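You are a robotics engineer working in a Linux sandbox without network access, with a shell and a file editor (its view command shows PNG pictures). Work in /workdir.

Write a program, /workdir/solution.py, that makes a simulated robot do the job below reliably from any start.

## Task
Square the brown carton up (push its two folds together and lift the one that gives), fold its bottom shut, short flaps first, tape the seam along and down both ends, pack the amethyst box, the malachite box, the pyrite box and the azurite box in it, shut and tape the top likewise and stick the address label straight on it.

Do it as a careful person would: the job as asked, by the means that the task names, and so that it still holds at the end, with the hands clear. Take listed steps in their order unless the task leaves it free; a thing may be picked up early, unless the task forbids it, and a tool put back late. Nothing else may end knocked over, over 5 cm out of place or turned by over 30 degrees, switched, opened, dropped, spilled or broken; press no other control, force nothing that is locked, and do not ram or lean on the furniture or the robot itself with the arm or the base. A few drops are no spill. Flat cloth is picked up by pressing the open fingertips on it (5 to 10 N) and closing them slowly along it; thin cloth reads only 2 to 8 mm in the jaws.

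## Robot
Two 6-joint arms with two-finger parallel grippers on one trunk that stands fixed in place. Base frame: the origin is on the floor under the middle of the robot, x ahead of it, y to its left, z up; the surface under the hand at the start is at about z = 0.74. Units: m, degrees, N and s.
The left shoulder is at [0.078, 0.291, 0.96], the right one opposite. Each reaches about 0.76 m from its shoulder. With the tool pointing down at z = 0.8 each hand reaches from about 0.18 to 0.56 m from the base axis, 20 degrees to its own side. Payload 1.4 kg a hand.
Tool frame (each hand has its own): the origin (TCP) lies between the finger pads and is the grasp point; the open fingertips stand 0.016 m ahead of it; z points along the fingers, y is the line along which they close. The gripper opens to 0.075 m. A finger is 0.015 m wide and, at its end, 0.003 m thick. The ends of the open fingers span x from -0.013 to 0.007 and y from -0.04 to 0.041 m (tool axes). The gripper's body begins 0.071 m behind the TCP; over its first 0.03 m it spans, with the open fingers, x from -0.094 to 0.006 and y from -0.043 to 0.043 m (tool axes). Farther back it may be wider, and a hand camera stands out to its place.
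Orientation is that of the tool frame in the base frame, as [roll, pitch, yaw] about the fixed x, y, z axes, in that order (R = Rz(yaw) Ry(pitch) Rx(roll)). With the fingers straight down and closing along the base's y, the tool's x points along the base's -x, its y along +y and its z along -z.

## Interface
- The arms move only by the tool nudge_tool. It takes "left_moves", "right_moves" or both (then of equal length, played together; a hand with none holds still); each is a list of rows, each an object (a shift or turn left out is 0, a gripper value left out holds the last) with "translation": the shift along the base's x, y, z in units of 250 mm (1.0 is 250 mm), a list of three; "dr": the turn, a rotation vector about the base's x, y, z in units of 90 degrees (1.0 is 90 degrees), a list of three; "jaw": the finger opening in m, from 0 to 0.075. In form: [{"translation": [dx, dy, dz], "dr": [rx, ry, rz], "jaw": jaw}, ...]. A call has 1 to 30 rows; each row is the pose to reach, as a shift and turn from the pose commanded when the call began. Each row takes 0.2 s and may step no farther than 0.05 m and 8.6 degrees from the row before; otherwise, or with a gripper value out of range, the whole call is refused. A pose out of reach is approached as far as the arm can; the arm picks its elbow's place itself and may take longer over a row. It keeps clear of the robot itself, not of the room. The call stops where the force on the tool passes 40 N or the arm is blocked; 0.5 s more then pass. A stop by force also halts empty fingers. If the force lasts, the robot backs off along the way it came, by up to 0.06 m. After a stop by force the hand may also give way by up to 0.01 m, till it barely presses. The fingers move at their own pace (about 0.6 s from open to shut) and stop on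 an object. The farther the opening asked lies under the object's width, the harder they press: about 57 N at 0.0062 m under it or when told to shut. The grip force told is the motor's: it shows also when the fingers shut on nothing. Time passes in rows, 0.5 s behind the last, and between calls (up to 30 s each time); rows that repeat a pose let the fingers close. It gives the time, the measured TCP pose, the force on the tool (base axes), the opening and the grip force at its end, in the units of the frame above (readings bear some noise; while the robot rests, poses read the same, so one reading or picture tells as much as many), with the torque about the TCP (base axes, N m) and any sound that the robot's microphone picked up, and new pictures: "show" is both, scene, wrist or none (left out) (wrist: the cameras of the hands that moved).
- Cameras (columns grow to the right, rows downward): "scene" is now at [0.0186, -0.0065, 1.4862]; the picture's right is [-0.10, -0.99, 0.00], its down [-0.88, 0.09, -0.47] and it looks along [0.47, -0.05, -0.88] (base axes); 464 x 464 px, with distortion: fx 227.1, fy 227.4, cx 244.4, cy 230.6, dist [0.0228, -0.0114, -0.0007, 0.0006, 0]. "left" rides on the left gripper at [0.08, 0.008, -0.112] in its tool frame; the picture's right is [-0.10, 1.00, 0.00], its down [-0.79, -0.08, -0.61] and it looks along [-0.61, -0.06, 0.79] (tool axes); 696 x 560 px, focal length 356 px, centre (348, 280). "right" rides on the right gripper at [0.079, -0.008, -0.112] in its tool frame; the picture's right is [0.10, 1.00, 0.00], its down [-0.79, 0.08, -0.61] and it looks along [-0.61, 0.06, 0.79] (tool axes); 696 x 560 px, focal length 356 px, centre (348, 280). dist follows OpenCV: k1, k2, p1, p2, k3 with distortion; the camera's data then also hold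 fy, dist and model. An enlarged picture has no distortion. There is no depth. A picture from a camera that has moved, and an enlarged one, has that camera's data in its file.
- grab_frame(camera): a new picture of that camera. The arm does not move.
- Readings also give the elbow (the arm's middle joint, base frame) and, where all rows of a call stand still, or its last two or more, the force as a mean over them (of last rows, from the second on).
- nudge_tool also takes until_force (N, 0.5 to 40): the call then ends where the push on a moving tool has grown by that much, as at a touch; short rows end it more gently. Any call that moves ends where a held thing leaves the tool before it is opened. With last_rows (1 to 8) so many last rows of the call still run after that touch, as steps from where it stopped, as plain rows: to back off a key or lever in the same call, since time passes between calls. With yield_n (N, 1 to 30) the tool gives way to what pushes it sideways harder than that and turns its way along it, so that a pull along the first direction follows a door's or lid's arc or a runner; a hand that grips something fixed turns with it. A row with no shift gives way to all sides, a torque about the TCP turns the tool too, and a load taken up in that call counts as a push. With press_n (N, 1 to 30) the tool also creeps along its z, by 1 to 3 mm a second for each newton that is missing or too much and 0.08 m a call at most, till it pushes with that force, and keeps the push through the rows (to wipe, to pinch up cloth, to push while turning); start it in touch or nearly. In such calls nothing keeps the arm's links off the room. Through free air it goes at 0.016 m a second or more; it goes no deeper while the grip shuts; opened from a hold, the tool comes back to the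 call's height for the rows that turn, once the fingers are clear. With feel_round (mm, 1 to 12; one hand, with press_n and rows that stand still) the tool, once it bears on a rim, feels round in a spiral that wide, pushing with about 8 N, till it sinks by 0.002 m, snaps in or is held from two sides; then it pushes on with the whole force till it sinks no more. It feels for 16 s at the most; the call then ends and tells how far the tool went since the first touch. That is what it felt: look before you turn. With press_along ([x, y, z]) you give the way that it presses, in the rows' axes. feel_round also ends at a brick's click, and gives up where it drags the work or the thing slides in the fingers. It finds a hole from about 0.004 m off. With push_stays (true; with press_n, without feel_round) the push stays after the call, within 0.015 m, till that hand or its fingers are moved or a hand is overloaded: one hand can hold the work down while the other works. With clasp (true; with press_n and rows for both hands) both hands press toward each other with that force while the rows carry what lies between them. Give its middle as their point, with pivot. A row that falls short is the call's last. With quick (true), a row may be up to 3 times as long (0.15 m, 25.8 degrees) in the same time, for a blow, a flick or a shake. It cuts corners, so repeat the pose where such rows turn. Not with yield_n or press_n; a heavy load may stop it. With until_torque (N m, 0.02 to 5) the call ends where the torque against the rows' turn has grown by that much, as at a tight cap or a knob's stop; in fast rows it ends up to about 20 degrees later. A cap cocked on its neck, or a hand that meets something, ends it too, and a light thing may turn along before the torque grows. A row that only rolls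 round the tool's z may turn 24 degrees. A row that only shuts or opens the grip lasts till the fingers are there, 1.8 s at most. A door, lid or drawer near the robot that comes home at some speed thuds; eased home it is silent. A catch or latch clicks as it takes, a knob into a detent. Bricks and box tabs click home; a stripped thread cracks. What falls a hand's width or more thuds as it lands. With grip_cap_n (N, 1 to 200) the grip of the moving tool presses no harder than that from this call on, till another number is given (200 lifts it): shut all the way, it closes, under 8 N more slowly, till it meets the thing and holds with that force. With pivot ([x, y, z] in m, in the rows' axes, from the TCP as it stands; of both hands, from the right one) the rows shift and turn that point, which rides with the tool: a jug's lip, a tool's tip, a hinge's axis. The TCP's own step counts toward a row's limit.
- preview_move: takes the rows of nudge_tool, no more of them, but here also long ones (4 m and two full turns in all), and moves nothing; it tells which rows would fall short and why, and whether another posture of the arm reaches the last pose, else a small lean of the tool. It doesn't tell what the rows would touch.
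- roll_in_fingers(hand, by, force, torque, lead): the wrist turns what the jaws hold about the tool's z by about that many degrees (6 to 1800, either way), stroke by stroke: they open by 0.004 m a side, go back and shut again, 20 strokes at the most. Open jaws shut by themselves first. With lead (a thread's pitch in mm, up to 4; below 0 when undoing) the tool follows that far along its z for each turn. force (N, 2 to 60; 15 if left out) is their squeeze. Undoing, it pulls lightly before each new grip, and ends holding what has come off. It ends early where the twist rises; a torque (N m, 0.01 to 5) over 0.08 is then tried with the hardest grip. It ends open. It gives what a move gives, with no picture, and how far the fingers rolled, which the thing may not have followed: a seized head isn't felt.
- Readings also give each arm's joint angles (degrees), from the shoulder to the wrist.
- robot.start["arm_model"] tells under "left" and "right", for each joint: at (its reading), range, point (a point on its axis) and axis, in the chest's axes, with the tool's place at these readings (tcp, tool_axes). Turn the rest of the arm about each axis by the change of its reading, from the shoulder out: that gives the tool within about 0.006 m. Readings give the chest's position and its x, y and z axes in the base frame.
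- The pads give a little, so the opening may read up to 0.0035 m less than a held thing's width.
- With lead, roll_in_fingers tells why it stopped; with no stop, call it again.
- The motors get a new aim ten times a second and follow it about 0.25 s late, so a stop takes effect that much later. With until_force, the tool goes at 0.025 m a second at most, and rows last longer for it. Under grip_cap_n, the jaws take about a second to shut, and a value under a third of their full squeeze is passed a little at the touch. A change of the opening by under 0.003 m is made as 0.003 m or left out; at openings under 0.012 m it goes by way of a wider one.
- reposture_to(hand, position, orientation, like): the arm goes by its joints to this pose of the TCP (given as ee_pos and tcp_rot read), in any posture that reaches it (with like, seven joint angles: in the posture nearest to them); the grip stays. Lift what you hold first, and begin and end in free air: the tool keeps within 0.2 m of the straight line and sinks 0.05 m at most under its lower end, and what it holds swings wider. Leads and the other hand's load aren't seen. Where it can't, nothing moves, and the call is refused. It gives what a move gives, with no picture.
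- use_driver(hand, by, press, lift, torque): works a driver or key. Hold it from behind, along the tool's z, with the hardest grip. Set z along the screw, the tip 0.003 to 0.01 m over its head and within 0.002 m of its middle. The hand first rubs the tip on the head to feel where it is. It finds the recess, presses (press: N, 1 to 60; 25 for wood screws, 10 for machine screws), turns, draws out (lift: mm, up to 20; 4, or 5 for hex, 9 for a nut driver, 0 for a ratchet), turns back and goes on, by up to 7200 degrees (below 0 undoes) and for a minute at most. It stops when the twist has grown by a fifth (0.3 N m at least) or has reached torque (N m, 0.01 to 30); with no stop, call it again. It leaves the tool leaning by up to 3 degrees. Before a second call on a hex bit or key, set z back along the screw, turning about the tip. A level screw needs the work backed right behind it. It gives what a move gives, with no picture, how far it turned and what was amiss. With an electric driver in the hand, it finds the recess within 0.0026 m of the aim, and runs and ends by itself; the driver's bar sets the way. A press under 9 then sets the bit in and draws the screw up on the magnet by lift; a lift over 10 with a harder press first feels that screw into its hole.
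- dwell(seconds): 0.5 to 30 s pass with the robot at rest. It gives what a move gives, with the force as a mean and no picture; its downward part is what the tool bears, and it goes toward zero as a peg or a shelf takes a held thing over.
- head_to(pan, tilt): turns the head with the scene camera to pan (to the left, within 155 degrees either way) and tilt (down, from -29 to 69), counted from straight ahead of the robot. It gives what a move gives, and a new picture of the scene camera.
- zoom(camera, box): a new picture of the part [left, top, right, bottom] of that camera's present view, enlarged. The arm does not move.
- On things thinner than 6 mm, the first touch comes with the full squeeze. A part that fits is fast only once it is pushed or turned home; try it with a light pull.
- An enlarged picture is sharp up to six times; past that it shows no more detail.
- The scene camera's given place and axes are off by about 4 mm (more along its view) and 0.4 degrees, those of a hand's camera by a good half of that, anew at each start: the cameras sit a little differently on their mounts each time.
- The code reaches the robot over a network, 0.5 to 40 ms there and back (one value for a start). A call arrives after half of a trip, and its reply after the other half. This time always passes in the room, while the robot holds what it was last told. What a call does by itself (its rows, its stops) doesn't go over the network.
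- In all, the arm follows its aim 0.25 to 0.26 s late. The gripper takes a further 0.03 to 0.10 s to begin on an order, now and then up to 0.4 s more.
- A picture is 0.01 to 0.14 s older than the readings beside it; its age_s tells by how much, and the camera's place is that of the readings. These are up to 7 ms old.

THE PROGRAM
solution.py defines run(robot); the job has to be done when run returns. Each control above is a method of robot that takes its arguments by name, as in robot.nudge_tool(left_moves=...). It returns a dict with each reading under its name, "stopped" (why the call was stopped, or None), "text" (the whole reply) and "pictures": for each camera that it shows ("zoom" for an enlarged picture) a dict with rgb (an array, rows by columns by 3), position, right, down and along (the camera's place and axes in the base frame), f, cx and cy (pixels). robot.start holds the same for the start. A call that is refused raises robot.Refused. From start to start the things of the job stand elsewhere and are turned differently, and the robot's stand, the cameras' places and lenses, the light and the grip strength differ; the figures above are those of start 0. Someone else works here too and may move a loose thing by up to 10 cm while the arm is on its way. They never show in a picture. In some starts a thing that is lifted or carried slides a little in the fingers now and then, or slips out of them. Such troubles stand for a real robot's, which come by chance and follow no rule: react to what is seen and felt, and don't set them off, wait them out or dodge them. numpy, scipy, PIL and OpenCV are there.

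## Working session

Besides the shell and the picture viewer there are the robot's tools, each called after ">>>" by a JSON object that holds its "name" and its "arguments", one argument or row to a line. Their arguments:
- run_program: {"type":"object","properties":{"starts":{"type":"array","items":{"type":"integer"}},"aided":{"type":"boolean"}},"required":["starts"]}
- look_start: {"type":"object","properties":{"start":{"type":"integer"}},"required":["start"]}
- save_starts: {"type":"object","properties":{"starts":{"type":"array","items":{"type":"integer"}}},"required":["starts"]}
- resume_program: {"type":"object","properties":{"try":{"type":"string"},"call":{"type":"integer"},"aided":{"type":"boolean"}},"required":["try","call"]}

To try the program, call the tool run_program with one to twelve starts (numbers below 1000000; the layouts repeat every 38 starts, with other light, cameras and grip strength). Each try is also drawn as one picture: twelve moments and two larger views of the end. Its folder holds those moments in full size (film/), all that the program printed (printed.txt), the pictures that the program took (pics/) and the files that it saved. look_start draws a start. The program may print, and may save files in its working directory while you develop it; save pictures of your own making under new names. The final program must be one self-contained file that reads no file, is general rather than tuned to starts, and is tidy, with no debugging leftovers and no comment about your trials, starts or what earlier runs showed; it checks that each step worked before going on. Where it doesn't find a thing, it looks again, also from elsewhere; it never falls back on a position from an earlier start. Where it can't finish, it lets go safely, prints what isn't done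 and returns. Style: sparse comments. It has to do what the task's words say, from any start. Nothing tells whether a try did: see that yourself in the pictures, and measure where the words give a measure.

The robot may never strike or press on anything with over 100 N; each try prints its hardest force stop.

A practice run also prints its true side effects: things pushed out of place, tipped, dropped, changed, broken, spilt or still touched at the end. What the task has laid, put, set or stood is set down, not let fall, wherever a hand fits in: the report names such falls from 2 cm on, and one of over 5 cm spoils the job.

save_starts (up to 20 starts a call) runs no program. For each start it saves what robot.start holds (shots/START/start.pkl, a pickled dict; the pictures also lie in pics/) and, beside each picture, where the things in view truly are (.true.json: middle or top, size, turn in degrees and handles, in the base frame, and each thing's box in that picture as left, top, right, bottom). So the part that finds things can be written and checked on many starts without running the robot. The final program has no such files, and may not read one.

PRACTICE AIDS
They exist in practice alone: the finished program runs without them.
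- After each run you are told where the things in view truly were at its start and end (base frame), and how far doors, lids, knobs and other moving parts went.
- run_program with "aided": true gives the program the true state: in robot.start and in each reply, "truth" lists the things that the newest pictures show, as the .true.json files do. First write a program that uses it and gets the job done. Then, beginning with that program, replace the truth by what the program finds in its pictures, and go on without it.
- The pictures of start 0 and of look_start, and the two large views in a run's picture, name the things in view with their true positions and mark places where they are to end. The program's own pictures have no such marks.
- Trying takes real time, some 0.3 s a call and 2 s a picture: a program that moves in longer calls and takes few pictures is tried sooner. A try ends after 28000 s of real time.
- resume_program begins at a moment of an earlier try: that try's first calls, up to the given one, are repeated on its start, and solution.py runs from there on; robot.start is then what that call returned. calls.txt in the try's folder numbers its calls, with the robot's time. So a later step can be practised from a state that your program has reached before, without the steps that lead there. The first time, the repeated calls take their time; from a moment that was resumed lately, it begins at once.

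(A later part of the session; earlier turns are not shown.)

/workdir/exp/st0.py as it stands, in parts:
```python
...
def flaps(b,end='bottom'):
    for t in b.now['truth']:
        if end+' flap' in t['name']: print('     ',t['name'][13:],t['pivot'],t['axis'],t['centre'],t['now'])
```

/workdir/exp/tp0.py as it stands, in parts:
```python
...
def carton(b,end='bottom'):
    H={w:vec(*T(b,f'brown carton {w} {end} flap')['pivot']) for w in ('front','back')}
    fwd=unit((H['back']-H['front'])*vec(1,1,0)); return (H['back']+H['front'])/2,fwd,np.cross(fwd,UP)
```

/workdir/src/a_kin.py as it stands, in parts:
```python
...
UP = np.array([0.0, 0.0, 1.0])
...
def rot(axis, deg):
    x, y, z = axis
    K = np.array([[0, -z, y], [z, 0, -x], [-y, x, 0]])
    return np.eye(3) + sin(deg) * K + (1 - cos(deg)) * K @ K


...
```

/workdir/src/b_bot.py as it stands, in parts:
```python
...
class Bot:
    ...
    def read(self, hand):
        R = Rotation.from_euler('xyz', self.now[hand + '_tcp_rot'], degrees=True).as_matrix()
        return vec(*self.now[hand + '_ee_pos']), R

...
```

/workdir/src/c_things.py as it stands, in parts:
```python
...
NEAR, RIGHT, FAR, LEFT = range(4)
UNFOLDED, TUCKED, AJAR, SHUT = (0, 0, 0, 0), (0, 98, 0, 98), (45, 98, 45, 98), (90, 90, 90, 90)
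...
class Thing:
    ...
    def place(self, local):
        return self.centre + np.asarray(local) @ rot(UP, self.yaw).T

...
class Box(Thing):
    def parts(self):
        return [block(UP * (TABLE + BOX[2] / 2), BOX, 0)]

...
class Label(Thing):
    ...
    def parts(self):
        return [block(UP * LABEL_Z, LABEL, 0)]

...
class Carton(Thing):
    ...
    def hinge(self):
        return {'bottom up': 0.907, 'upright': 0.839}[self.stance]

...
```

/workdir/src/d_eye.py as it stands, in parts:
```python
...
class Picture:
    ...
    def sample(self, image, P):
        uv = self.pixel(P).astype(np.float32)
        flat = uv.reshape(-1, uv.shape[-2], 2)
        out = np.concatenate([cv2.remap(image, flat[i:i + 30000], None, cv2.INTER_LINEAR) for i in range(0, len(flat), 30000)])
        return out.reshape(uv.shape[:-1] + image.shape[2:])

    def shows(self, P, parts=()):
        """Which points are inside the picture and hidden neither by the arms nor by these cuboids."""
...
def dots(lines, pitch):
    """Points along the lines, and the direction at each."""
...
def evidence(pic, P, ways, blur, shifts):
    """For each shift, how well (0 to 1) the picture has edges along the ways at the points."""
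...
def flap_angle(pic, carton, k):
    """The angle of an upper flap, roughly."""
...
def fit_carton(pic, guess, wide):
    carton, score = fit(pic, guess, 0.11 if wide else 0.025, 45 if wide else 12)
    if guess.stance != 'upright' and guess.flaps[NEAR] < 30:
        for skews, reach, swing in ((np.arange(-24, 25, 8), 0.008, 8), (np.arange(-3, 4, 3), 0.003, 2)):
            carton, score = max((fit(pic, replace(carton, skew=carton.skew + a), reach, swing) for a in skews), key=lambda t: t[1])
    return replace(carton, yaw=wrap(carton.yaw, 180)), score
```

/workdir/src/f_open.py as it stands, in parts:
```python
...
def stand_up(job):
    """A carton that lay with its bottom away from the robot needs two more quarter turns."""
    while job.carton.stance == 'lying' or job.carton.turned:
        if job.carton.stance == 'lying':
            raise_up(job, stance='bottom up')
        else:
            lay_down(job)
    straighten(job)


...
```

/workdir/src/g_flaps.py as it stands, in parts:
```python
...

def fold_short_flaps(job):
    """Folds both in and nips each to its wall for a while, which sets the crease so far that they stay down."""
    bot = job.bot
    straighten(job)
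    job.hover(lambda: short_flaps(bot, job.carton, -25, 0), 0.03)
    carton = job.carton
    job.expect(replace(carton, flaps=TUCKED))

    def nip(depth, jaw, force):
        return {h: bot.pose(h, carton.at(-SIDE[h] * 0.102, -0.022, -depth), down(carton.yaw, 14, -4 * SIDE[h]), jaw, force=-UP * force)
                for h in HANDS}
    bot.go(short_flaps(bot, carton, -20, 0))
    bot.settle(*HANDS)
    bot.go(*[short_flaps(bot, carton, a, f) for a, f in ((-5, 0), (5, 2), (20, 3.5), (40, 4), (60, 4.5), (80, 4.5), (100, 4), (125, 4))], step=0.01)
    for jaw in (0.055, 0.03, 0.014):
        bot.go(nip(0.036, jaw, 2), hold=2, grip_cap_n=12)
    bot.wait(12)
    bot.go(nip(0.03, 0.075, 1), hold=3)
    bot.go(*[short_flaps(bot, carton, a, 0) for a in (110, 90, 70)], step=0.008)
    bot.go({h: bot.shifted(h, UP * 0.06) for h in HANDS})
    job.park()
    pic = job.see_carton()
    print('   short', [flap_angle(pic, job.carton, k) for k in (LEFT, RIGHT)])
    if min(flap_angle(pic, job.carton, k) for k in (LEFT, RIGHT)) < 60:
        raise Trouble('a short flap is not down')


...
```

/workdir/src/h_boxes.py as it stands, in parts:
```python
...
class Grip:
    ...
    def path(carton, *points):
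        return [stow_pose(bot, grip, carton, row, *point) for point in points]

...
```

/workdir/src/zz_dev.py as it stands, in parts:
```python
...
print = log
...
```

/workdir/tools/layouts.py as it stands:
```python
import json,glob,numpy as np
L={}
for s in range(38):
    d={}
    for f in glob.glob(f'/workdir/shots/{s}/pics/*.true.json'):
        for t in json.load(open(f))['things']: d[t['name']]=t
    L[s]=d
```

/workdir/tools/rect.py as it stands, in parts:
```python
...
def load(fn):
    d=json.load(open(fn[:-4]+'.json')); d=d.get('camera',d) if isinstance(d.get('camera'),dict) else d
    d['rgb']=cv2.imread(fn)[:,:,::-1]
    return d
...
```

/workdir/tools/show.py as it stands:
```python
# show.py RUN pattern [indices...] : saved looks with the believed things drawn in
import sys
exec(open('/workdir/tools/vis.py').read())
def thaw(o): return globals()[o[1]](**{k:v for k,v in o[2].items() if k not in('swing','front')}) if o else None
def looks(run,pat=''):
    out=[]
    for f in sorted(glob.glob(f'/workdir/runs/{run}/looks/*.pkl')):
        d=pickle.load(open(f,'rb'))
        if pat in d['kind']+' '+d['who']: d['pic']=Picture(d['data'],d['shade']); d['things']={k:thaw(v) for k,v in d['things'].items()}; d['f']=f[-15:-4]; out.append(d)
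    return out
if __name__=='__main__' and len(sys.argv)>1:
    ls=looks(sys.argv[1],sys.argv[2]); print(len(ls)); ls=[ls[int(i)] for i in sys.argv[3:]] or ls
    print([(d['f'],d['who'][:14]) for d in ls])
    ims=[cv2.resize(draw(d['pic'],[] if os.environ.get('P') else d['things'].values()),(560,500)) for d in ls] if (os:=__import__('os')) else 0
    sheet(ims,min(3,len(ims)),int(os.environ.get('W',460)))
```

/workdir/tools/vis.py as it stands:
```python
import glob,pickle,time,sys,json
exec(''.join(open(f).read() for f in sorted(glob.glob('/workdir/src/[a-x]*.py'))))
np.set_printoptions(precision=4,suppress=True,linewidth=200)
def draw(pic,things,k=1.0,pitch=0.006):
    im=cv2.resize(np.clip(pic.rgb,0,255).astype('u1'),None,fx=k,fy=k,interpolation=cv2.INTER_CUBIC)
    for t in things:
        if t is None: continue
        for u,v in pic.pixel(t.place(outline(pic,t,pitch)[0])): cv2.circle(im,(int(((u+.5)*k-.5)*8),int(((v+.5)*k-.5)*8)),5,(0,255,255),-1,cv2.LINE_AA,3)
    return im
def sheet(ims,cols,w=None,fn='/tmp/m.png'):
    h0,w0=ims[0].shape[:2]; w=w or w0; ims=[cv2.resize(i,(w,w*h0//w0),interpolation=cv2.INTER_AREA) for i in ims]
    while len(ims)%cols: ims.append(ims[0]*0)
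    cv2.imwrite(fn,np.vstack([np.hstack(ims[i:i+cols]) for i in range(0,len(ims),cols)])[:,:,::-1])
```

View /tmp/m.png

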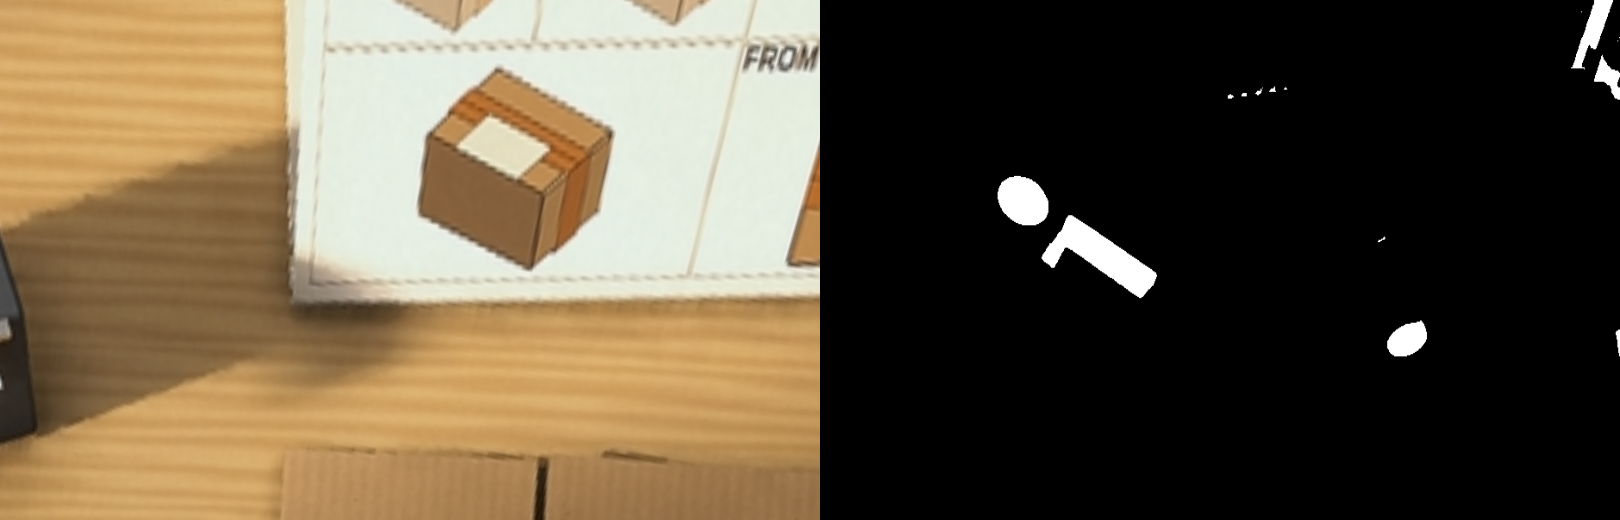

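```bash
cd /workdir && sed -n '/^== 8/,$p' runs/092_start8/log.txt | cut -c1-150 | grep -v recogn | head -14; awk '$1>=424 && $1<=512' runs/092_start8/moves.txt | cut -c1-175 | awk 'NR<8 || NR>22' | head -36; cat > /tmp/a.py <<'E'
import sys; sys.argv=sys.argv[:1]
exec(open('tools/show.py').read())
ls=looks('092_start8','search<look_round<recover')[:3]
print([x['things']['gun'] for x in looks('092_start8','')[-2:]])
sheet([cv2.resize(draw(x['pic'],[]),(520,520)) for x in ls[1:]],2,520)
E
python3 /tmp/a.py
```

```text
== 8 tape_end t=423.7
   gun 0.76 [-1 2 -5] 2
  442 see stroke<tape_end bo[400 -88] y2 s2 sc0.45 err[-3 1] C[395 -91 859] y92 t90 W89 B101/103/91/91 T1/?/?/?
  455 see stroke<tape_end bo[403 -87] y2 s2 sc0.46 err[0 1] C[395 -90 859] y93 t90 W89 B101/103/91/91 T?/-0/?/?
   touch [51 47 38 31 23 17 10 10 9]
   roller [-10 20 0] [-7 17 -6]
  TROUBLE: a move ended early: stopped in row 4 (right hand): the held thing left the tool; the commanded pose is now the measured one
   !! reach travel<travel<take_gun<move_gun<tape_end right -25 [ -20.   80.   14.   83.   92. -143.]
  TROUBLE: a move ended early: right hand out of reach, approached as far as the arm can
   !! reach travel<travel<take_gun<move_gun<tape_end right -25 [ -20.   80.   14.   83.   92. -143.]
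  TROUBLE: a move ended early: right hand out of reach, approached as far as the arm can
   !! reach travel<travel<take_gun<move_gun<tape_end right -25 [ -20.   80.   14.   83.   92. -143.]
  TROUBLE: a move ended early: right hand out of reach, approached as far as the arm can
   !! reach travel<travel<take_gun<move_gun<tape_end right -25 [ -20.   80.   14.   83.   92. -143.]
424 travel<travel<park<turn_round l[154 493 930] e[3 -1 -1] w0 r[155 -484 927] e[5 2 -4] w0  C[395 -91 859] y92 t90 W89 B101/?/?/? T1/?/?/? 
425 travel<travel<park<tape_end l[154 493 930] e[4 -1 -1] w0  C[395 -91 859] y92 t90 W89 B101/?/?/? T1/?/?/? 
428 travel<travel<take_gun<tape_en r[535 -493 813] e[-3 -0 -2] w60  C[395 -91 859] y92 t90 W89 B101/?/91/91 T1/?/0/? 
429 settle<take_gun<tape_end r[540 -495 815] e[2 -2 0] w60  C[395 -91 907] y92 t90 W89 B101/?/91/91 T1/?/0/? 
430 take_gun<tape_end r[541 -494 776] e[2 -2 1] w60   y92 t90 W89 B101/?/91/? T1/?/?/? 
431 settle<take_gun<tape_end r[538 -492 773] e[-1 0 -2] w60   y92 t90 W89 B101/?/91/? T1/?/?/0 
432 take_gun<tape_end r[540 -492 750] e[1 1 0] w60   y92 t90 W89 B101/?/91/? T1/?/?/0 
463 find_bias<stroke<tape_end r[413 -165 1110] e[-3 0 -29] w22 R[26 -2 10] C[395 -90 859] y93 t90 W89 B101/103/91/91 T?/-0/?/? 
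464 find_bias<stroke<tape_end r[414 -164 1109] e[-2 2 -24] w22 R[22 3 9] C[395 -90 859] y93 t90 W89 B101/103/91/91 T?/-0/?/? 
466 find_bias<stroke<tape_end r[426 -304 1137] e[-3 4 -39] w22 R[167 4 37] C[395 -90 859] y93 t90 W89 B101/103/91/91 T?/-0/?/? 
468 stroke<tape_end r[428 -269 1109] e[0 0 0] w0 R[133 31 8] C[396 -91 859] y92 t90 W89 B102/103/91/91 T?/0/?/-2 
471 draw_back<try_to<let_go_safely l[439 -115 1011] e[36 -43 82] w38  C[396 -91 859] y92 t90 W89 B102/103/91/91 T-0/?/?/-2 
472 draw_back<try_to<let_go_safely l[440 -87 1046] e[39 -46 78] w38  C[396 -91 859] y92 t90 W89 B102/103/91/91 T?/0/?/-2 
474 draw_back<try_to<let_go_safely l[438 -84 1092] e[37 -44 84] w38  C[396 -91 859] y92 t90 W89 B102/103/91/91 T?/0/?/-2 
474 draw_back<try_to<let_go_safely r[428 -269 1112] e[-0 0 -1] w0  C[396 -91 859] y92 t90 W89 B102/103/91/91 T?/0/?/-2 
479 travel<travel<park<try_to<let_ l[196 453 1015] e[43 -43 82] w38 r[150 -485 932] e[-1 0 1] w0   y92 t90 W89 B102/?/?/? T-0/?/?/? 
480 travel<travel<park<look_round< l[196 453 1015] e[43 -43 82] w38 r[150 -485 932] e[-1 0 1] w0   y92 t90 W89 B102/?/?/? T-0/?/?/? 
482 travel<travel<park<tape_end l[196 453 1015] e[43 -43 82] w38   y92 t90 W89 B102/?/?/? T-0/?/?/? 
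486 travel<travel<take_gun<move_gu r[515 -593 877] e[0 0 0] w60   y92 t90 W89 B102/?/?/? T-0/?/?/? 
488 draw_back<try_to<let_go_safely l[236 410 1107] e[38 -45 84] w38   y92 t90 W89 B102/?/?/? T-0/?/?/? 
489 draw_back<try_to<let_go_safely r[516 -593 882] e[1 0 -0] w60   y92 t90 W89 B102/?/?/? T-0/?/?/? 
492 travel<travel<park<try_to<let_ l[192 451 1016] e[39 -45 83] w38 r[152 -485 929] e[1 0 -1] w60  C[396 -91 859] y92 t90 W89 B102/?/?/? T-0/?/?/? 
494 travel<travel<park<look_round< l[192 451 1016] e[39 -45 83] w38 r[152 -485 929] e[1 -0 -2] w60  C[396 -91 859] y92 t90 W89 B102/?/?/? T-0/?/?/? 
495 travel<travel<park<tape_end l[192 451 1016] e[39 -45 83] w38  C[396 -91 859] y92 t90 W89 B102/?/?/? T-0/?/?/? 
499 travel<travel<take_gun<move_gu r[503 -594 880] e[0 0 0] w60   y92 t90 W89 B102/?/?/? T-0/?/?/? 
502 draw_back<try_to<let_go_safely l[231 410 1106] e[37 -43 83] w38   y92 t90 W89 B102/?/?/? T-0/?/?/? 
502 draw_back<try_to<let_go_safely r[504 -595 885] e[1 -1 0] w60   y92 t90 W89 B102/?/?/? T-0/?/?/? 
506 travel<travel<park<try_to<let_ l[190 453 1018] e[37 -43 86] w38 r[156 -489 927] e[5 -3 -4] w60   y92 t90 W89 B102/?/?/? T-0/?/?/? 
507 travel<travel<park<look_round< l[190 453 1018] e[37 -43 86] w38 r[156 -489 927] e[5 -3 -4] w60   y92 t90 W89 B102/?/?/? T-0/?/?/? 
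508 travel<travel<park<tape_end l[190 453 1018] e[37 -43 86] w38   y92 t90 W89 B102/?/?/? T-0/?/?/? 
512 travel<travel<take_gun<move_gu r[508 -598 881] e[0 0 0] w60   y92 t90 W89 B?/?/?/? T-0/?/?/? 
[Gun(centre=array([ 0.6176, -0.5037,  0.    ]), yaw=np.float64(122.71320611802072)), Gun(centre=array([ 0.6172, -0.5034,  0.    ]), yaw=np.float64(122.8171919034127))]
```

View /tmp/m.png

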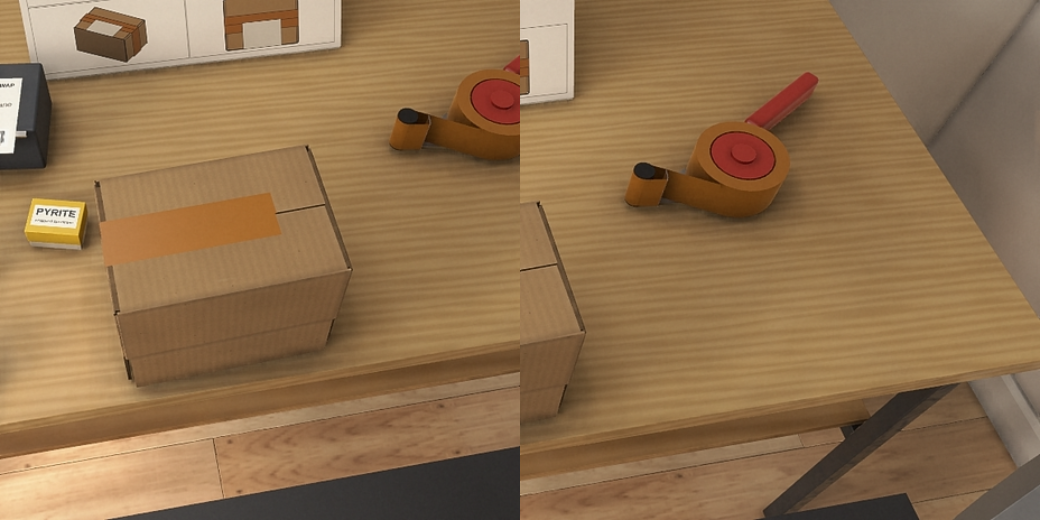

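```bash
cd /workdir && grep -l "left the tool" runs/*/log.txt runs/*/printed.txt runs/*/calls.txt 2>/dev/null | tr '\n' ' '; echo; grep -h "left the tool" runs/*/log.txt | cut -c1-120 | sort | uniq -c; echo; for d in runs/*; do n=$(grep -c "grip<take_gun" $d/moves.txt 2>/dev/null); [ "${n:-0}" -gt 0 ] && echo -n "${d#runs/}:$n "; done; echo; head -3 runs/092_start8/calls.txt; ls runs/092_start8 | head -30
```

```text
runs/065_start4/log.txt runs/086_start20/log.txt runs/090_start8/log.txt runs/092_start8/log.txt 
      1   TROUBLE a move ended early: stopped in row 2 (left hand): the held thing left the tool; the commanded pose is now the 
      2   TROUBLE a move ended early: stopped in row 5 (left hand): the held thing left the tool; the commanded pose is now the 
      1   TROUBLE: a move ended early: stopped in row 4 (right hand): the held thing left the tool; the commanded pose is now th
      1 FAILED Trouble('a move ended early: stopped in row 2 (left hand): the held thing left the tool; the commanded pose is no

080_start4:2 081_start4:2 082_start4:3 084_start4:3 090_start20:4 090_start25:2 090_start4:4 090_start8:3 091_start4:2 092_start14:3 092_start2:7 092_start21:8 092_start25:12 092_start33:3 092_start8:3 
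1 3.4 s nudge_tool
2 4.4 s head_to
3 5.2 s nudge_tool
calls.txt
ck_00.pkl
ck_01.pkl
ck_02.pkl
ck_03.pkl
ck_04.pkl
ck_05.pkl
ck_06.pkl
ck_07.pkl
ck_08.pkl
film
film.png
log.txt
looks
moves.txt
pics
printed.txt
solution.py
```

```bash
cd /workdir && grep -h "slipped\|not in the fingers" runs/*/log.txt | cut -c1-100 | sort | uniq -c; grep -B3 -A3 "left the tool" runs/090_start8/log.txt | cut -c1-140; head -20 runs/092_start7/log.txt | cut -c1-150; cut -c1-170 runs/092_start7/moves.txt | grep -E "slide|come_to|push_open" | head -24;  awk '$1>=498 && $1<=520' runs/092_start33/moves.txt | cut -c1-175
```

```text
      4   TROUBLE a finger slipped off its fold
      1   TROUBLE the amethyst box is not in the fingers
      1   TROUBLE the flap is not in the fingers
      1 FAILED Trouble('a finger slipped off its fold')
      1 FAILED Trouble('the flap is not in the fingers')
== 1 calibrate t=5.2
  offsets [-6 -8 0] [-6 -1 0]
== 2 square_up t=14.7
  TROUBLE a move ended early: stopped in row 5 (left hand): the held thing left the tool; the commanded pose is now the measured one
  205 see square_up<DO ly[397 -99] y-8 s-3 sc0.57 err  y-98 t0 W? B?/-0/?/0 T?/-0/?/?
== 3 stand_up t=205.1
  212 see hover<raise_up<stand_up<DO ly[397 -99] y-8 s-3 sc0.56 err[-2 -0] C[392 -102 814] y-98 t0 W92 B0/-0/0/0 T0/?/?/0
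== 0 survey t=0.0
  cam [1 5] flat [460 -143] 14 True spot [340 -140] edge 0.25 gun [479 -501] 35
== 1 calibrate t=5.2
  offsets [2 -3 0] [-3 11 0]
== 2 square_up t=14.4
   !! reach slide_flat<come_to_folds<push_open<square_up left -20 [ 48.  35. 119.  13.  81.  50.]
   !! reach slide_flat<come_to_folds<push_open<square_up right -8 [ 14.  21. 141.  11.  70.  17.]
  TROUBLE: a move ended early: left hand out of reach, approached as far as the arm can
   !! reach slide_flat<come_to_folds<push_open<square_up left -21 [ 47.  31. 125.   5.  82.  49.]
   !! reach slide_flat<come_to_folds<push_open<square_up right -6 [ 18.  19. 143.   4.  74.  22.]
  TROUBLE: a move ended early: left hand out of reach, approached as far as the arm can
   !! reach draw_back<try_to<let_go_safely<recover left -3 [ 47.  27. 125.   6.  81.  50.]
   !! reach draw_back<try_to<let_go_safely<recover right -2 [ 18.  17. 142.   6.  72.  22.]
   !! reach draw_back<try_to<let_go_safely<recover right 0 [ 17.  15. 142.   8.  71.  21.]
   !! reach push_open<square_up left -10 [ 26.  19. 147.  -5.  69.  44.]
  TROUBLE: a move ended early: left hand out of reach, approached as far as the arm can
   !! reach push_open<square_up left -1 [ 29.  18. 143.   2.  75.  47.]
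   !! reach push_open<square_up left -21 [ 29.  23. 144.  -3.  75.  47.]
  TROUBLE: a move ended early: left hand out of reach, approached as far as the arm can
   !! reach push_open<square_up left -8 [ 26.  19. 146.  -4.  70.  45.]
37 take_box<clear_boxes<come_to_f l[310 37 786] e[4 1 1] w68  C[460 -134 746] W2 B?/-0/?/0 T0/-0/0/0 
39 take_box<clear_boxes<come_to_f l[307 34 758] e[2 -2 1] w68  C[460 -134 746] W2 B?/-0/?/0 T0/-0/0/0 
44 take_box<clear_boxes<come_to_f l[304 40 806] e[-2 3 -6] w46  C[460 -134 746] W2 B?/-0/?/0 T0/-0/0/0 
51 put_box<clear_boxes<come_to_fo l[322 226 756] e[-0 0 -2] w46  C[416 -144 746] W? B?/-0/?/0 T0/-0/0/0 
54 put_box<clear_boxes<come_to_fo l[319 227 817] e[-4 2 -5] w66  C[416 -144 746] W? B?/-0/?/0 T0/-0/0/0 
68 take_box<clear_boxes<come_to_f r[630 -41 797] e[1 -0 0] w75  C[460 -134 746] W2 B0/-0/0/0 T?/-0/?/0 
69 take_box<clear_boxes<come_to_f r[635 -33 771] e[2 -1 0] w75  C[460 -134 746] W2 B0/-0/0/0 T?/-0/?/0 
73 take_box<clear_boxes<come_to_f r[621 -51 803] e[-4 -1 -18] w62  C[460 -134 746] W2 B0/-0/0/0 T?/-0/?/0 
80 put_box<clear_boxes<come_to_fo r[370 149 763] e[8 6 16] w62  C[460 -134 746] W2 B?/-0/0/0 T?/-0/0/0 
83 put_box<clear_boxes<come_to_fo r[369 133 813] e[-0 -1 -9] w75  C[460 -134 746] W2 B?/-0/0/0 T?/-0/0/0 
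102 travel<travel<slide_flat<come_ l[412 -73 783] e[-3 2 -3] w0 r[448 -224 782] e[-1 -0 -3] w0  C[460 -134 746] W2 B0/-0/?/0 T0/-0/0/0 
103 settle<slide_flat<come_to_fold l[417 -76 786] e[1 -0 0] w0 r[450 -223 784] e[0 0 -1] w0  C[460 -134 746] W2 B0/-0/?/0 T0/-0/0/0 
105 slide_flat<come_to_folds<push_ l[417 -78 765] e[13 -17 29] w0 r[452 -226 754] e[9 3 9] w0  C[460 -134 746] W2 B0/0/?/0 T0/0/0/0 
109 slide_flat<come_to_folds<push_ l[304 -44 764] e[0 0 0] w0 r[314 -189 753] e[0 0 0] w0  C[343 -107 746] W2 B0/0/?/0 T0/0/0/0 
132 travel<travel<slide_flat<come_ l[242 22 758] e[-31 31 -26] w0 r[275 -161 781] e[-19 1 -4] w0  C[318 -81 748] W2 B?/0/0/0 T0/0/0/0 
133 settle<slide_flat<come_to_fold l[269 -9 781] e[-6 2 -4] w0 r[290 -162 783] e[-4 -1 -2] w0  C[320 -85 746] W2 B?/0/0/0 T0/0/0/0 
135 slide_flat<come_to_folds<push_ l[272 -12 764] e[0 0 0] w0 r[294 -162 757] e[0 0 0] w0  C[320 -84 747] W2 B?/0/0/0 T1/0/-0/0 
156 travel<travel<come_to_folds<pu r[372 -286 799] e[-3 -2 -5] w0 l[263 101 805] e[0 -3 -1] w12  C[320 -84 746] W2 B0/0/?/0 T1/0/-0/0 
157 settle<come_to_folds<push_open l[260 104 803] e[-3 1 -3] w12 r[375 -284 802] e[0 -0 -2] w0  C[320 -84 746] W2 B0/0/?/0 T1/0/-0/0 
158 push_open<square_up r[373 -285 757] e[0 0 0] w0 l[264 104 764] e[0 0 0] w12  C[320 -84 746] W2 B0/0/0/0 T1/0/-0/? 
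180 travel<travel<come_to_folds<pu r[367 -282 800] e[-2 3 -3] w0 l[266 106 807] e[2 2 1] w11  C[320 -84 746] W2 B0/0/?/0 T1/0/-0/0 
180 settle<come_to_folds<push_open l[263 104 804] e[-1 1 -2] w11 r[369 -284 804] e[-0 1 0] w0  C[320 -84 746] W2 B0/0/?/0 T1/0/-0/0 
182 push_open<square_up r[378 -283 759] e[1 -1 3] w0 l[262 103 758] e[-1 0 -0] w11  C[320 -84 746] W2 B0/0/0/0 T1/0/-0/? 
182 push_open<square_up r[378 -283 752] e[0 0 0] w0 l[262 104 757] e[0 0 0] w11  C[320 -84 746] W2 B0/0/0/0 T1/0/-0/? 
498 travel<travel<hover<take_by_en l[374 72 881] e[-1 -0 -2] w0 r[385 -206 883] e[1 -4 1] w0  C[398 -66 859] y92 t90 W87 B101/100/91/90 T0/-0/?/? 
498 settle<hover<take_by_ends<lay_ r[382 -201 882] e[-2 1 -1] w0  C[398 -66 859] y92 t90 W87 B101/100/91/90 T0/-0/?/? 
501 take_by_ends<lay_down<turn_upr l[374 64 851] e[1 -2 -1] w0 r[383 -196 853] e[-0 1 1] w0  C[398 -66 859] y92 t90 W87 B101/100/?/90 T0/-0/?/-1 
502 settle<take_by_ends<lay_down<t l[374 67 851] e[1 -0 -2] w0  C[398 -66 859] y92 t90 W87 B101/100/?/90 T0/-0/?/-1 
503 take_by_ends<lay_down<turn_upr l[373 47 853] e[-1 16 -12] w0 r[381 -173 853] e[2 -8 -4] w0  C[399 -68 859] y92 t90 W87 B101/100/?/90 T0/-0/?/-1 
507 lay_down<turn_upright l[334 44 897] e[-3 14 -9] w0 r[333 -180 896] e[-3 -9 -8] w0  C[326 -73 858] y88 t31 W87 B100/98/?/90 T0/-0/?/-1 
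508 lay_down<turn_upright l[337 44 887] e[-1 12 -6] w0 r[336 -180 887] e[-1 -8 -5] w0  C[330 -73 849] y88 t31 W87 B100/98/?/90 T0/-0/?/-1 
509 lay_down<turn_upright l[366 44 880] e[-2 14 -8] w0 r[365 -179 879] e[-2 -8 -8] w0  C[359 -73 842] y88 t30 W87 B100/98/?/90 T0/-0/?/-1 
511 lay_down<turn_upright l[400 44 863] e[-2 14 -7] w0 r[398 -179 868] e[-3 -9 -2] w0  C[389 -74 828] y88 t33 W87 B100/98/?/90 T0/-0/?/-1 
512 lay_down<turn_upright l[438 44 857] e[0 15 -4] w0 r[436 -179 858] e[-2 -10 -3] w0  C[416 -74 824] y88 t51 W87 B100/98/?/90 T0/-0/?/-1 
514 lay_down<turn_upright l[414 43 833] e[1 14 -8] w0 r[411 -179 832] e[-2 -9 -9] w0  C[380 -73 806] y87 t75 W87 B100/97/?/90 T0/-0/?/-1 
516 let_go<lay_down<turn_upright l[412 68 831] e[-1 1 -6] w0 r[411 -203 836] e[-1 4 -1] w0  C[389 -72 790] y85 t90 W87 B100/97/?/? T0/-0/1/-1 
516 let_go<lay_down<turn_upright l[409 79 861] e[-3 1 -6] w0 r[411 -212 863] e[-2 5 -4] w0  C[389 -72 790] y85 t90 W87 B100/97/?/? T0/-0/1/-1 
```

View /workdir/runs/092_start7/film.png

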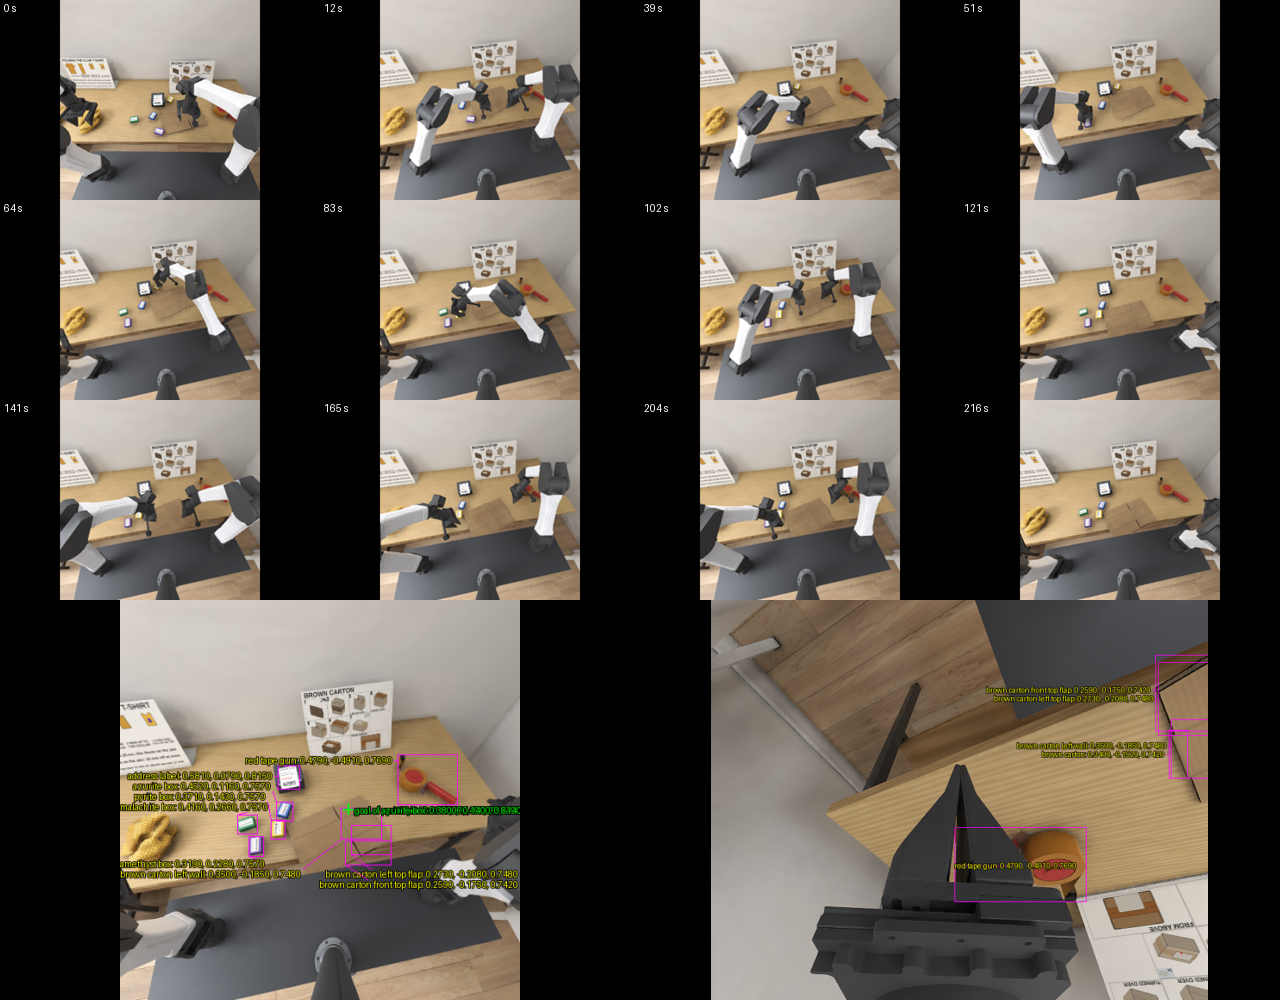

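```bash
cd /workdir && ls tools exp | head -60; ls shots | wc -l; ls shots/7 shots/7/pics; python3 - <<'E'
import json,glob
for s in range(38):
    fs=glob.glob(f'/workdir/shots/{s}/pics/*.true.json'); names={}
    for f in fs:
        d=json.load(open(f)); d=d if isinstance(d,list) else d.get('things',d)
        for t in d: names[t['name']]=t
    print(s,[n for n in ('red tape gun','address label','amethyst box','malachite box','pyrite box','azurite box','brown carton inside') if n not in names], end='; ')
print(names['brown carton inside'], names.get('red tape gun'))
E
```

```text
exp:
cl1.py
cl2.py
fl1.py
fl2.py
fl3.py
fl4.py
fl5.py
fl6.py
fl7.py
fold.py
fr.py
gr1.py
gr2.py
gr3.py
gr4.py
gr5.py
gun0.py
gun1.py
gun2.py
gun3.py
hf1.py
hk1.py
hk2.py
lb1.py
lb2.py
op0.py
op1.py
op2.py
op3.py
pv1.py
shape.py
sq1.py
sq2.py
sq3.py
sq4.py
st0.py
st1.py
st2.py
survey.py
tp0.py
tp1.py
tp2.py
tp3.py
tp4.py
tp5.py
yw0.py
yw1.py

tools:
build.py
ck.py
ed.py
guns.pkl
jobs.py
kin.py
last.sh
layouts.py
logs.sh
mont.py
38
shots/7:
pics
start.pkl

shots/7/pics:
000_left.json
000_left.png
000_left.true.json
000_right.json
000_right.png
000_right.true.json
000_scene.json
000_scene.png
000_scene.true.json
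0 ['red tape gun']; 1 ['red tape gun']; 2 ['red tape gun']; 3 ['red tape gun']; 4 ['red tape gun']; 5 ['red tape gun']; 6 ['red tape gun']; 7 ['red tape gun']; 8 ['red tape gun']; 9 ['red tape gun']; 10 ['red tape gun']; 11 ['red tape gun']; 12 ['red tape gun']; 13 ['red tape gun']; 14 ['red tape gun']; 15 ['red tape gun']; 16 ['red tape gun']; 17 ['red tape gun']; 18 []; 19 ['red tape gun']; 20 ['red tape gun']; 21 ['red tape gun']; 22 ['red tape gun']; 23 ['red tape gun']; 24 ['red tape gun', 'brown carton inside']; 25 ['red tape gun']; 26 ['red tape gun']; 27 []; 28 ['red tape gun']; 29 ['red tape gun']; 30 ['red tape gun']; 31 ['red tape gun']; 32 ['red tape gun']; 33 ['red tape gun']; 34 ['red tape gun']; 35 ['red tape gun']; 36 ['red tape gun']; 37 ['red tape gun']; {'name': 'brown carton inside', 'top': [0.464, -0.124, 0.813], 'size': [0.198, 0.128], 'yaw': -81.0} None
```

```bash
cd /workdir && cat tools/jobs.py; ls tools; python3 -c "
import pickle; g=pickle.load(open('tools/guns.pkl','rb')); print(len(g), list(g.items())[:2] if isinstance(g,dict) else g[:2])"
```

```text
# exec after vis.py: mkjob(s) = offline Job of a layout (from the saved starts)
import os
exec(open('/workdir/tools/layouts.py').read())
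class FakeRobot:
    def __init__(s,st): s.start=st
GUNS=pickle.load(open('/workdir/tools/guns.pkl','rb')) if os.path.exists('/workdir/tools/guns.pkl') else {}
def mkjob(s):
    st=pickle.load(open(f'/workdir/shots/{s}/start.pkl','rb')); job=Job(FakeRobot(st)); d=L[s]
    job.boxes={n:Box(level(d[n+' box']['centre']),wrap(d[n+' box']['yaw'],180)) for n in BOXES}
    t=d['address label']; job.label=Label(level(t['centre']),t['yaw']+90)
    w=d['brown carton back wall']; B=vec(*w['pivot']); u=unit(level(vec(*w['centre'])-B))
    turned=bool(u[1]<0); job.carton=Carton(level(B+u*0.175),yaw_of(u*(-1 if turned else 1))-90,'flat',turned)
    if s in GUNS: job.gun=job.gun_home=Gun(*GUNS[s])
    job.table_from = min(c[0] - np.abs(R[0]) @ half for c, half, R in job.blocks(job.label))
    if job.gun: job.spot=work_spot(job)
    return job
build.py
ck.py
ed.py
guns.pkl
jobs.py
kin.py
last.sh
layouts.py
logs.sh
mont.py
mv.sh
rect.py
show.py
show.sh
vis.py
38 [(0, (array([ 0.5 , -0.48,  0.  ]), 20)), (1, (array([ 0.5 , -0.48,  0.  ]), 20))]
```

```bash
cd /workdir && cat > tools/data.py <<'E'
# exec after show.py: labelled looks of recent runs
import re,os
def tr(d): return {t['name'].replace('brown carton','C'):t for t in d['now'].get('truth') or []}
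def runs(lo=90): return sorted(os.path.basename(r) for r in glob.glob('/workdir/runs/*_start*') if int(os.path.basename(r)[:3])>=lo)
def flapnow(run,t):
    "true flap angles as last logged up to time t"
    out={}
    for l in open(f'/workdir/runs/{run}/moves.txt'):
        if float(l.split()[0])>t+0.5: break
        for e,v in re.findall(r' ([BT])([-?\d]+/[-?\d]+/[-?\d]+/[-?\d]+)',l):
            for k,x in zip('lrfb',v.split('/')):
                if x!='?': out[e+k]=float(x)
    return out
E
cat > /tmp/a.py <<'E'
import sys; sys.argv=sys.argv[:1]
exec(open('tools/show.py').read()); exec(open('tools/data.py').read())
def free_edge(carton,k,angle):
    trial = replace(carton, flaps=carton.flaps[:k] + (angle,) + carton.flaps[k + 1:])
    c,half,R=trial.parts()[3*k+1]
    mid=c+R[:,2]*half[2]-R[:,1]*half[1]*np.sign(R[2,1])*-1*(angle>60)
    pts,ways=dots([(mid-R[:,0]*half[0]*0.9,mid+R[:,0]*half[0]*0.9)],0.006)
    return trial,pts,ways
def down_score(pic,carton,k,angles):
    best=(0,0)
    for a in angles:
        trial,pts,ways=free_edge(carton,k,a)
        P=trial.place(pts); seen=pic.shows(P,[(trial.place(c),h,rot(UP,trial.yaw)@R) for i,(c,h,R) in enumerate(trial.parts()) if i!=3*k+1])
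        if seen.sum()<5: continue
        best=max(best,(round(float(evidence(pic,P[seen],ways[seen]@rot(UP,trial.yaw).T,0.001,np.zeros((1,3)))[0]),2),int(a)))
    return best
def rim_score(pic,carton,k,angles):
    fine = np.abs(pic.light - cv2.GaussianBlur(pic.light, (0, 0), 2)); rough = cv2.GaussianBlur(fine / (fine + 0.15), (0, 0), 1.5)
    best=(0,0)
    for a in angles:
        trial,pts,ways=free_edge(carton,k,a); P=trial.place(pts); seen=pic.shows(P)
        if seen.sum()>=5: best=max(best,(round(float(np.median(pic.sample(rough,P[seen]))),2),int(a)))
    return best
for run in runs():
    done=set()
    for d in looks(run,'fold_short_flaps'):
        if 'straighten' in d['who'] or 'take_by' in d['who']: continue
        c=d['things']['carton']; f=flapnow(run,d['now']['t']); e='B' if c.stance=='bottom up' else 'T'
        key=(e,f.get(e+'l',0)>50)
        if key in done: continue
        done.add(key)
        c,sc=fit_carton(d['pic'],c,False); c=replace(c,flaps=TUCKED)
        print(run,e,f.get(e+'l'),f.get(e+'r'),'down',[down_score(d['pic'],c,k,range(70,118,2)) for k in (LEFT,RIGHT)],'rim',[rim_score(d['pic'],c,k,range(-12,40,2)) for k in (LEFT,RIGHT)])
E
python3 /tmp/a.py
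```

```text
090_start20 B 0.0 -0.0 down [(0.29, 116), (0.18, 112)] rim [(0.52, -4), (0.55, 0)]
090_start20 T 0.0 -2.0 down [(0.4, 114), (0.38, 102)] rim [(0.51, -4), (0.54, 0)]
090_start25 B 0.0 0.0 down [(0.09, 106), (0.05, 100)] rim [(0.48, 0), (0.5, 0)]
090_start4 B 0.0 -0.0 down [(0.21, 108), (0.13, 110)] rim [(0.5, -2), (0.52, 0)]
090_start4 T 0.0 -0.0 down [(0.39, 114), (0.23, 116)] rim [(0.51, -2), (0.53, 0)]
090_start8 B -0.0 0.0 down [(0.13, 78), (0.1, 78)] rim [(0.52, 0), (0.54, 0)]
092_start10 B -0.0 0.0 down [(0.15, 70), (0.12, 74)] rim [(0.54, -2), (0.53, 0)]
092_start10 B 100.0 99.0 down [(0.91, 100), (0.87, 104)] rim [(0.31, 4), (0.28, 16)]
092_start14 B 0.0 0.0 down [(0.13, 110), (0.17, 108)] rim [(0.52, 0), (0.51, 0)]
092_start14 B 101.0 98.0 down [(0.93, 104), (0.65, 102)] rim [(0.3, 4), (0.28, 14)]
092_start2 B 0.0 -0.0 down [(0.12, 100), (0.14, 110)] rim [(0.54, -2), (0.55, 0)]
092_start2 B 98.0 101.0 down [(0.92, 100), (0.86, 100)] rim [(0.2, 8), (0.2, 8)]
092_start2 T 0.0 -0.0 down [(0.68, 116), (0.76, 112)] rim [(0.53, -2), (0.54, 0)]
092_start2 T 101.0 100.0 down [(0.85, 98), (0.92, 106)] rim [(0.19, 4), (0.22, 12)]
092_start21 B 0.0 -0.0 down [(0.09, 104), (0.07, 94)] rim [(0.53, 4), (0.49, -2)]
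092_start21 B 100.0 98.0 down [(0.92, 100), (0.88, 106)] rim [(0.19, 0), (0.22, 16)]
092_start21 T 1.0 2.0 down [(0.61, 114), (0.57, 106)] rim [(0.53, 0), (0.51, 2)]
092_start21 T 100.0 99.0 down [(0.72, 102), (0.89, 110)] rim [(0.12, -6), (0.19, 20)]
092_start25 B 0.0 -0.0 down [(0.11, 108), (0.05, 114)] rim [(0.47, -2), (0.52, 0)]
092_start25 B 101.0 102.0 down [(0.93, 100), (0.83, 104)] rim [(0.19, 2), (0.16, 18)]
092_start25 T -0.0 -2.0 down [(0.53, 116), (0.31, 106)] rim [(0.48, -2), (0.48, 0)]
092_start25 T 101.0 99.0 down [(0.8, 102), (0.86, 104)] rim [(0.19, 0), (0.19, 18)]
092_start33 B 0.0 -0.0 down [(0.09, 72), (0.1, 112)] rim [(0.52, 0), (0.52, 2)]
092_start33 B 101.0 100.0 down [(0.78, 94), (0.85, 104)] rim [(0.13, 6), (0.2, 14)]
092_start8 B 0.0 -0.0 down [(0.13, 112), (0.12, 74)] rim [(0.5, -2), (0.53, 0)]
092_start8 B 101.0 101.0 down [(0.87, 94), (0.91, 106)] rim [(0.23, -12), (0.24, 14)]
```

```bash
cd /workdir && python3 - <<'E'
s=open('/tmp/a.py').read(); s=s[:s.index('for run in runs():')]
s+='''
for run in runs():
    done=set()
    for d in looks(run,'see_carton<fold_long_flaps')+looks(run,'see_carton<hover<fold_long_flaps'):
        c=d['things']['carton']; f=flapnow(run,d['now']['t']); e='B' if c.stance=='bottom up' else 'T'
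        key=(e,f.get(e+'f',0)>20,f.get(e+'b',0)>20)
        if key in done or (key[1:]==(False,False) and e=='T'): continue
        done.add(key)
        c,sc=fit_carton(d['pic'],c,False)
        print(run,e,f.get(e+'f'),f.get(e+'b'),'rim',[rim_score(d['pic'],c,k,range(-12,22,2)) for k in (NEAR,FAR)],[rim_score(d['pic'],c,k,range(24,70,2)) for k in (NEAR,FAR)],[int(flap_angle(d['pic'],c,k)) for k in (NEAR,FAR)])
'''
open('/tmp/a.py','w').write(s)
E
python3 /tmp/a.py
```

```text
090_start20 B 0.0 -1.0 rim [(0.53, -2), (0.54, -2)] [(0.1, 26), (0.13, 42)] [-2, -2]
090_start25 B 0.0 1.0 rim [(0.47, -2), (0.46, 2)] [(0.06, 68), (0.15, 42)] [-2, 0]
090_start4 B -1.0 -1.0 rim [(0.5, -2), (0.48, -2)] [(0.08, 56), (0.19, 44)] [-2, -2]
090_start8 B 0.0 -2.0 rim [(0.5, -6), (0.49, 2)] [(0.07, 44), (0.24, 44)] [-6, 0]
092_start14 B 42.0 46.0 rim [(0.05, 20), (0.29, -12)] [(0.42, 68), (0.52, 46)] [46, 80]
092_start14 B 0.0 -0.0 rim [(0.49, 0), (0.5, 0)] [(0.07, 68), (0.11, 46)] [0, 0]
092_start2 B 44.0 38.0 rim [(0.04, 20), (0.13, -10)] [(0.4, 62), (0.53, 36)] [44, 38]
092_start2 T 43.0 38.0 rim [(0.05, 6), (0.11, 4)] [(0.35, 68), (0.51, 36)] [44, 38]
092_start2 B 0.0 1.0 rim [(0.51, -2), (0.5, 0)] [(0.06, 68), (0.16, 46)] [0, 0]
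092_start21 B -1.0 40.0 rim [(0.46, -2), (0.11, 12)] [(0.08, 28), (0.48, 40)] [0, 38]
092_start21 B 41.0 40.0 rim [(0.05, 18), (0.12, -2)] [(0.37, 42), (0.51, 40)] [42, 40]
092_start21 T 45.0 40.0 rim [(0.05, 20), (0.11, -4)] [(0.31, 44), (0.51, 40)] [44, 36]
092_start21 B -1.0 -1.0 rim [(0.48, -4), (0.46, 0)] [(0.06, 62), (0.22, 44)] [-4, -2]
092_start25 B 41.0 42.0 rim [(0.04, 20), (0.12, -6)] [(0.33, 46), (0.46, 42)] [42, 40]
092_start25 T 37.0 41.0 rim [(0.05, 18), (0.11, -2)] [(0.34, 38), (0.47, 42)] [38, 42]
092_start25 B 0.0 0.0 rim [(0.49, -2), (0.45, 0)] [(0.06, 68), (0.17, 44)] [-2, 2]
092_start33 B 43.0 45.0 rim [(0.04, 20), (0.11, 20)] [(0.44, 42), (0.53, 46)] [62, 46]
092_start33 B 0.0 -2.0 rim [(0.5, -2), (0.47, 0)] [(0.06, 68), (0.16, 46)] [-2, 2]
092_start8 B 46.0 49.0 rim [(0.05, 14), (0.11, 20)] [(0.45, 66), (0.49, 48)] [62, 80]
092_start8 B 0.0 -0.0 rim [(0.51, -2), (0.46, 2)] [(0.07, 44), (0.15, 44)] [-2, 2]
```

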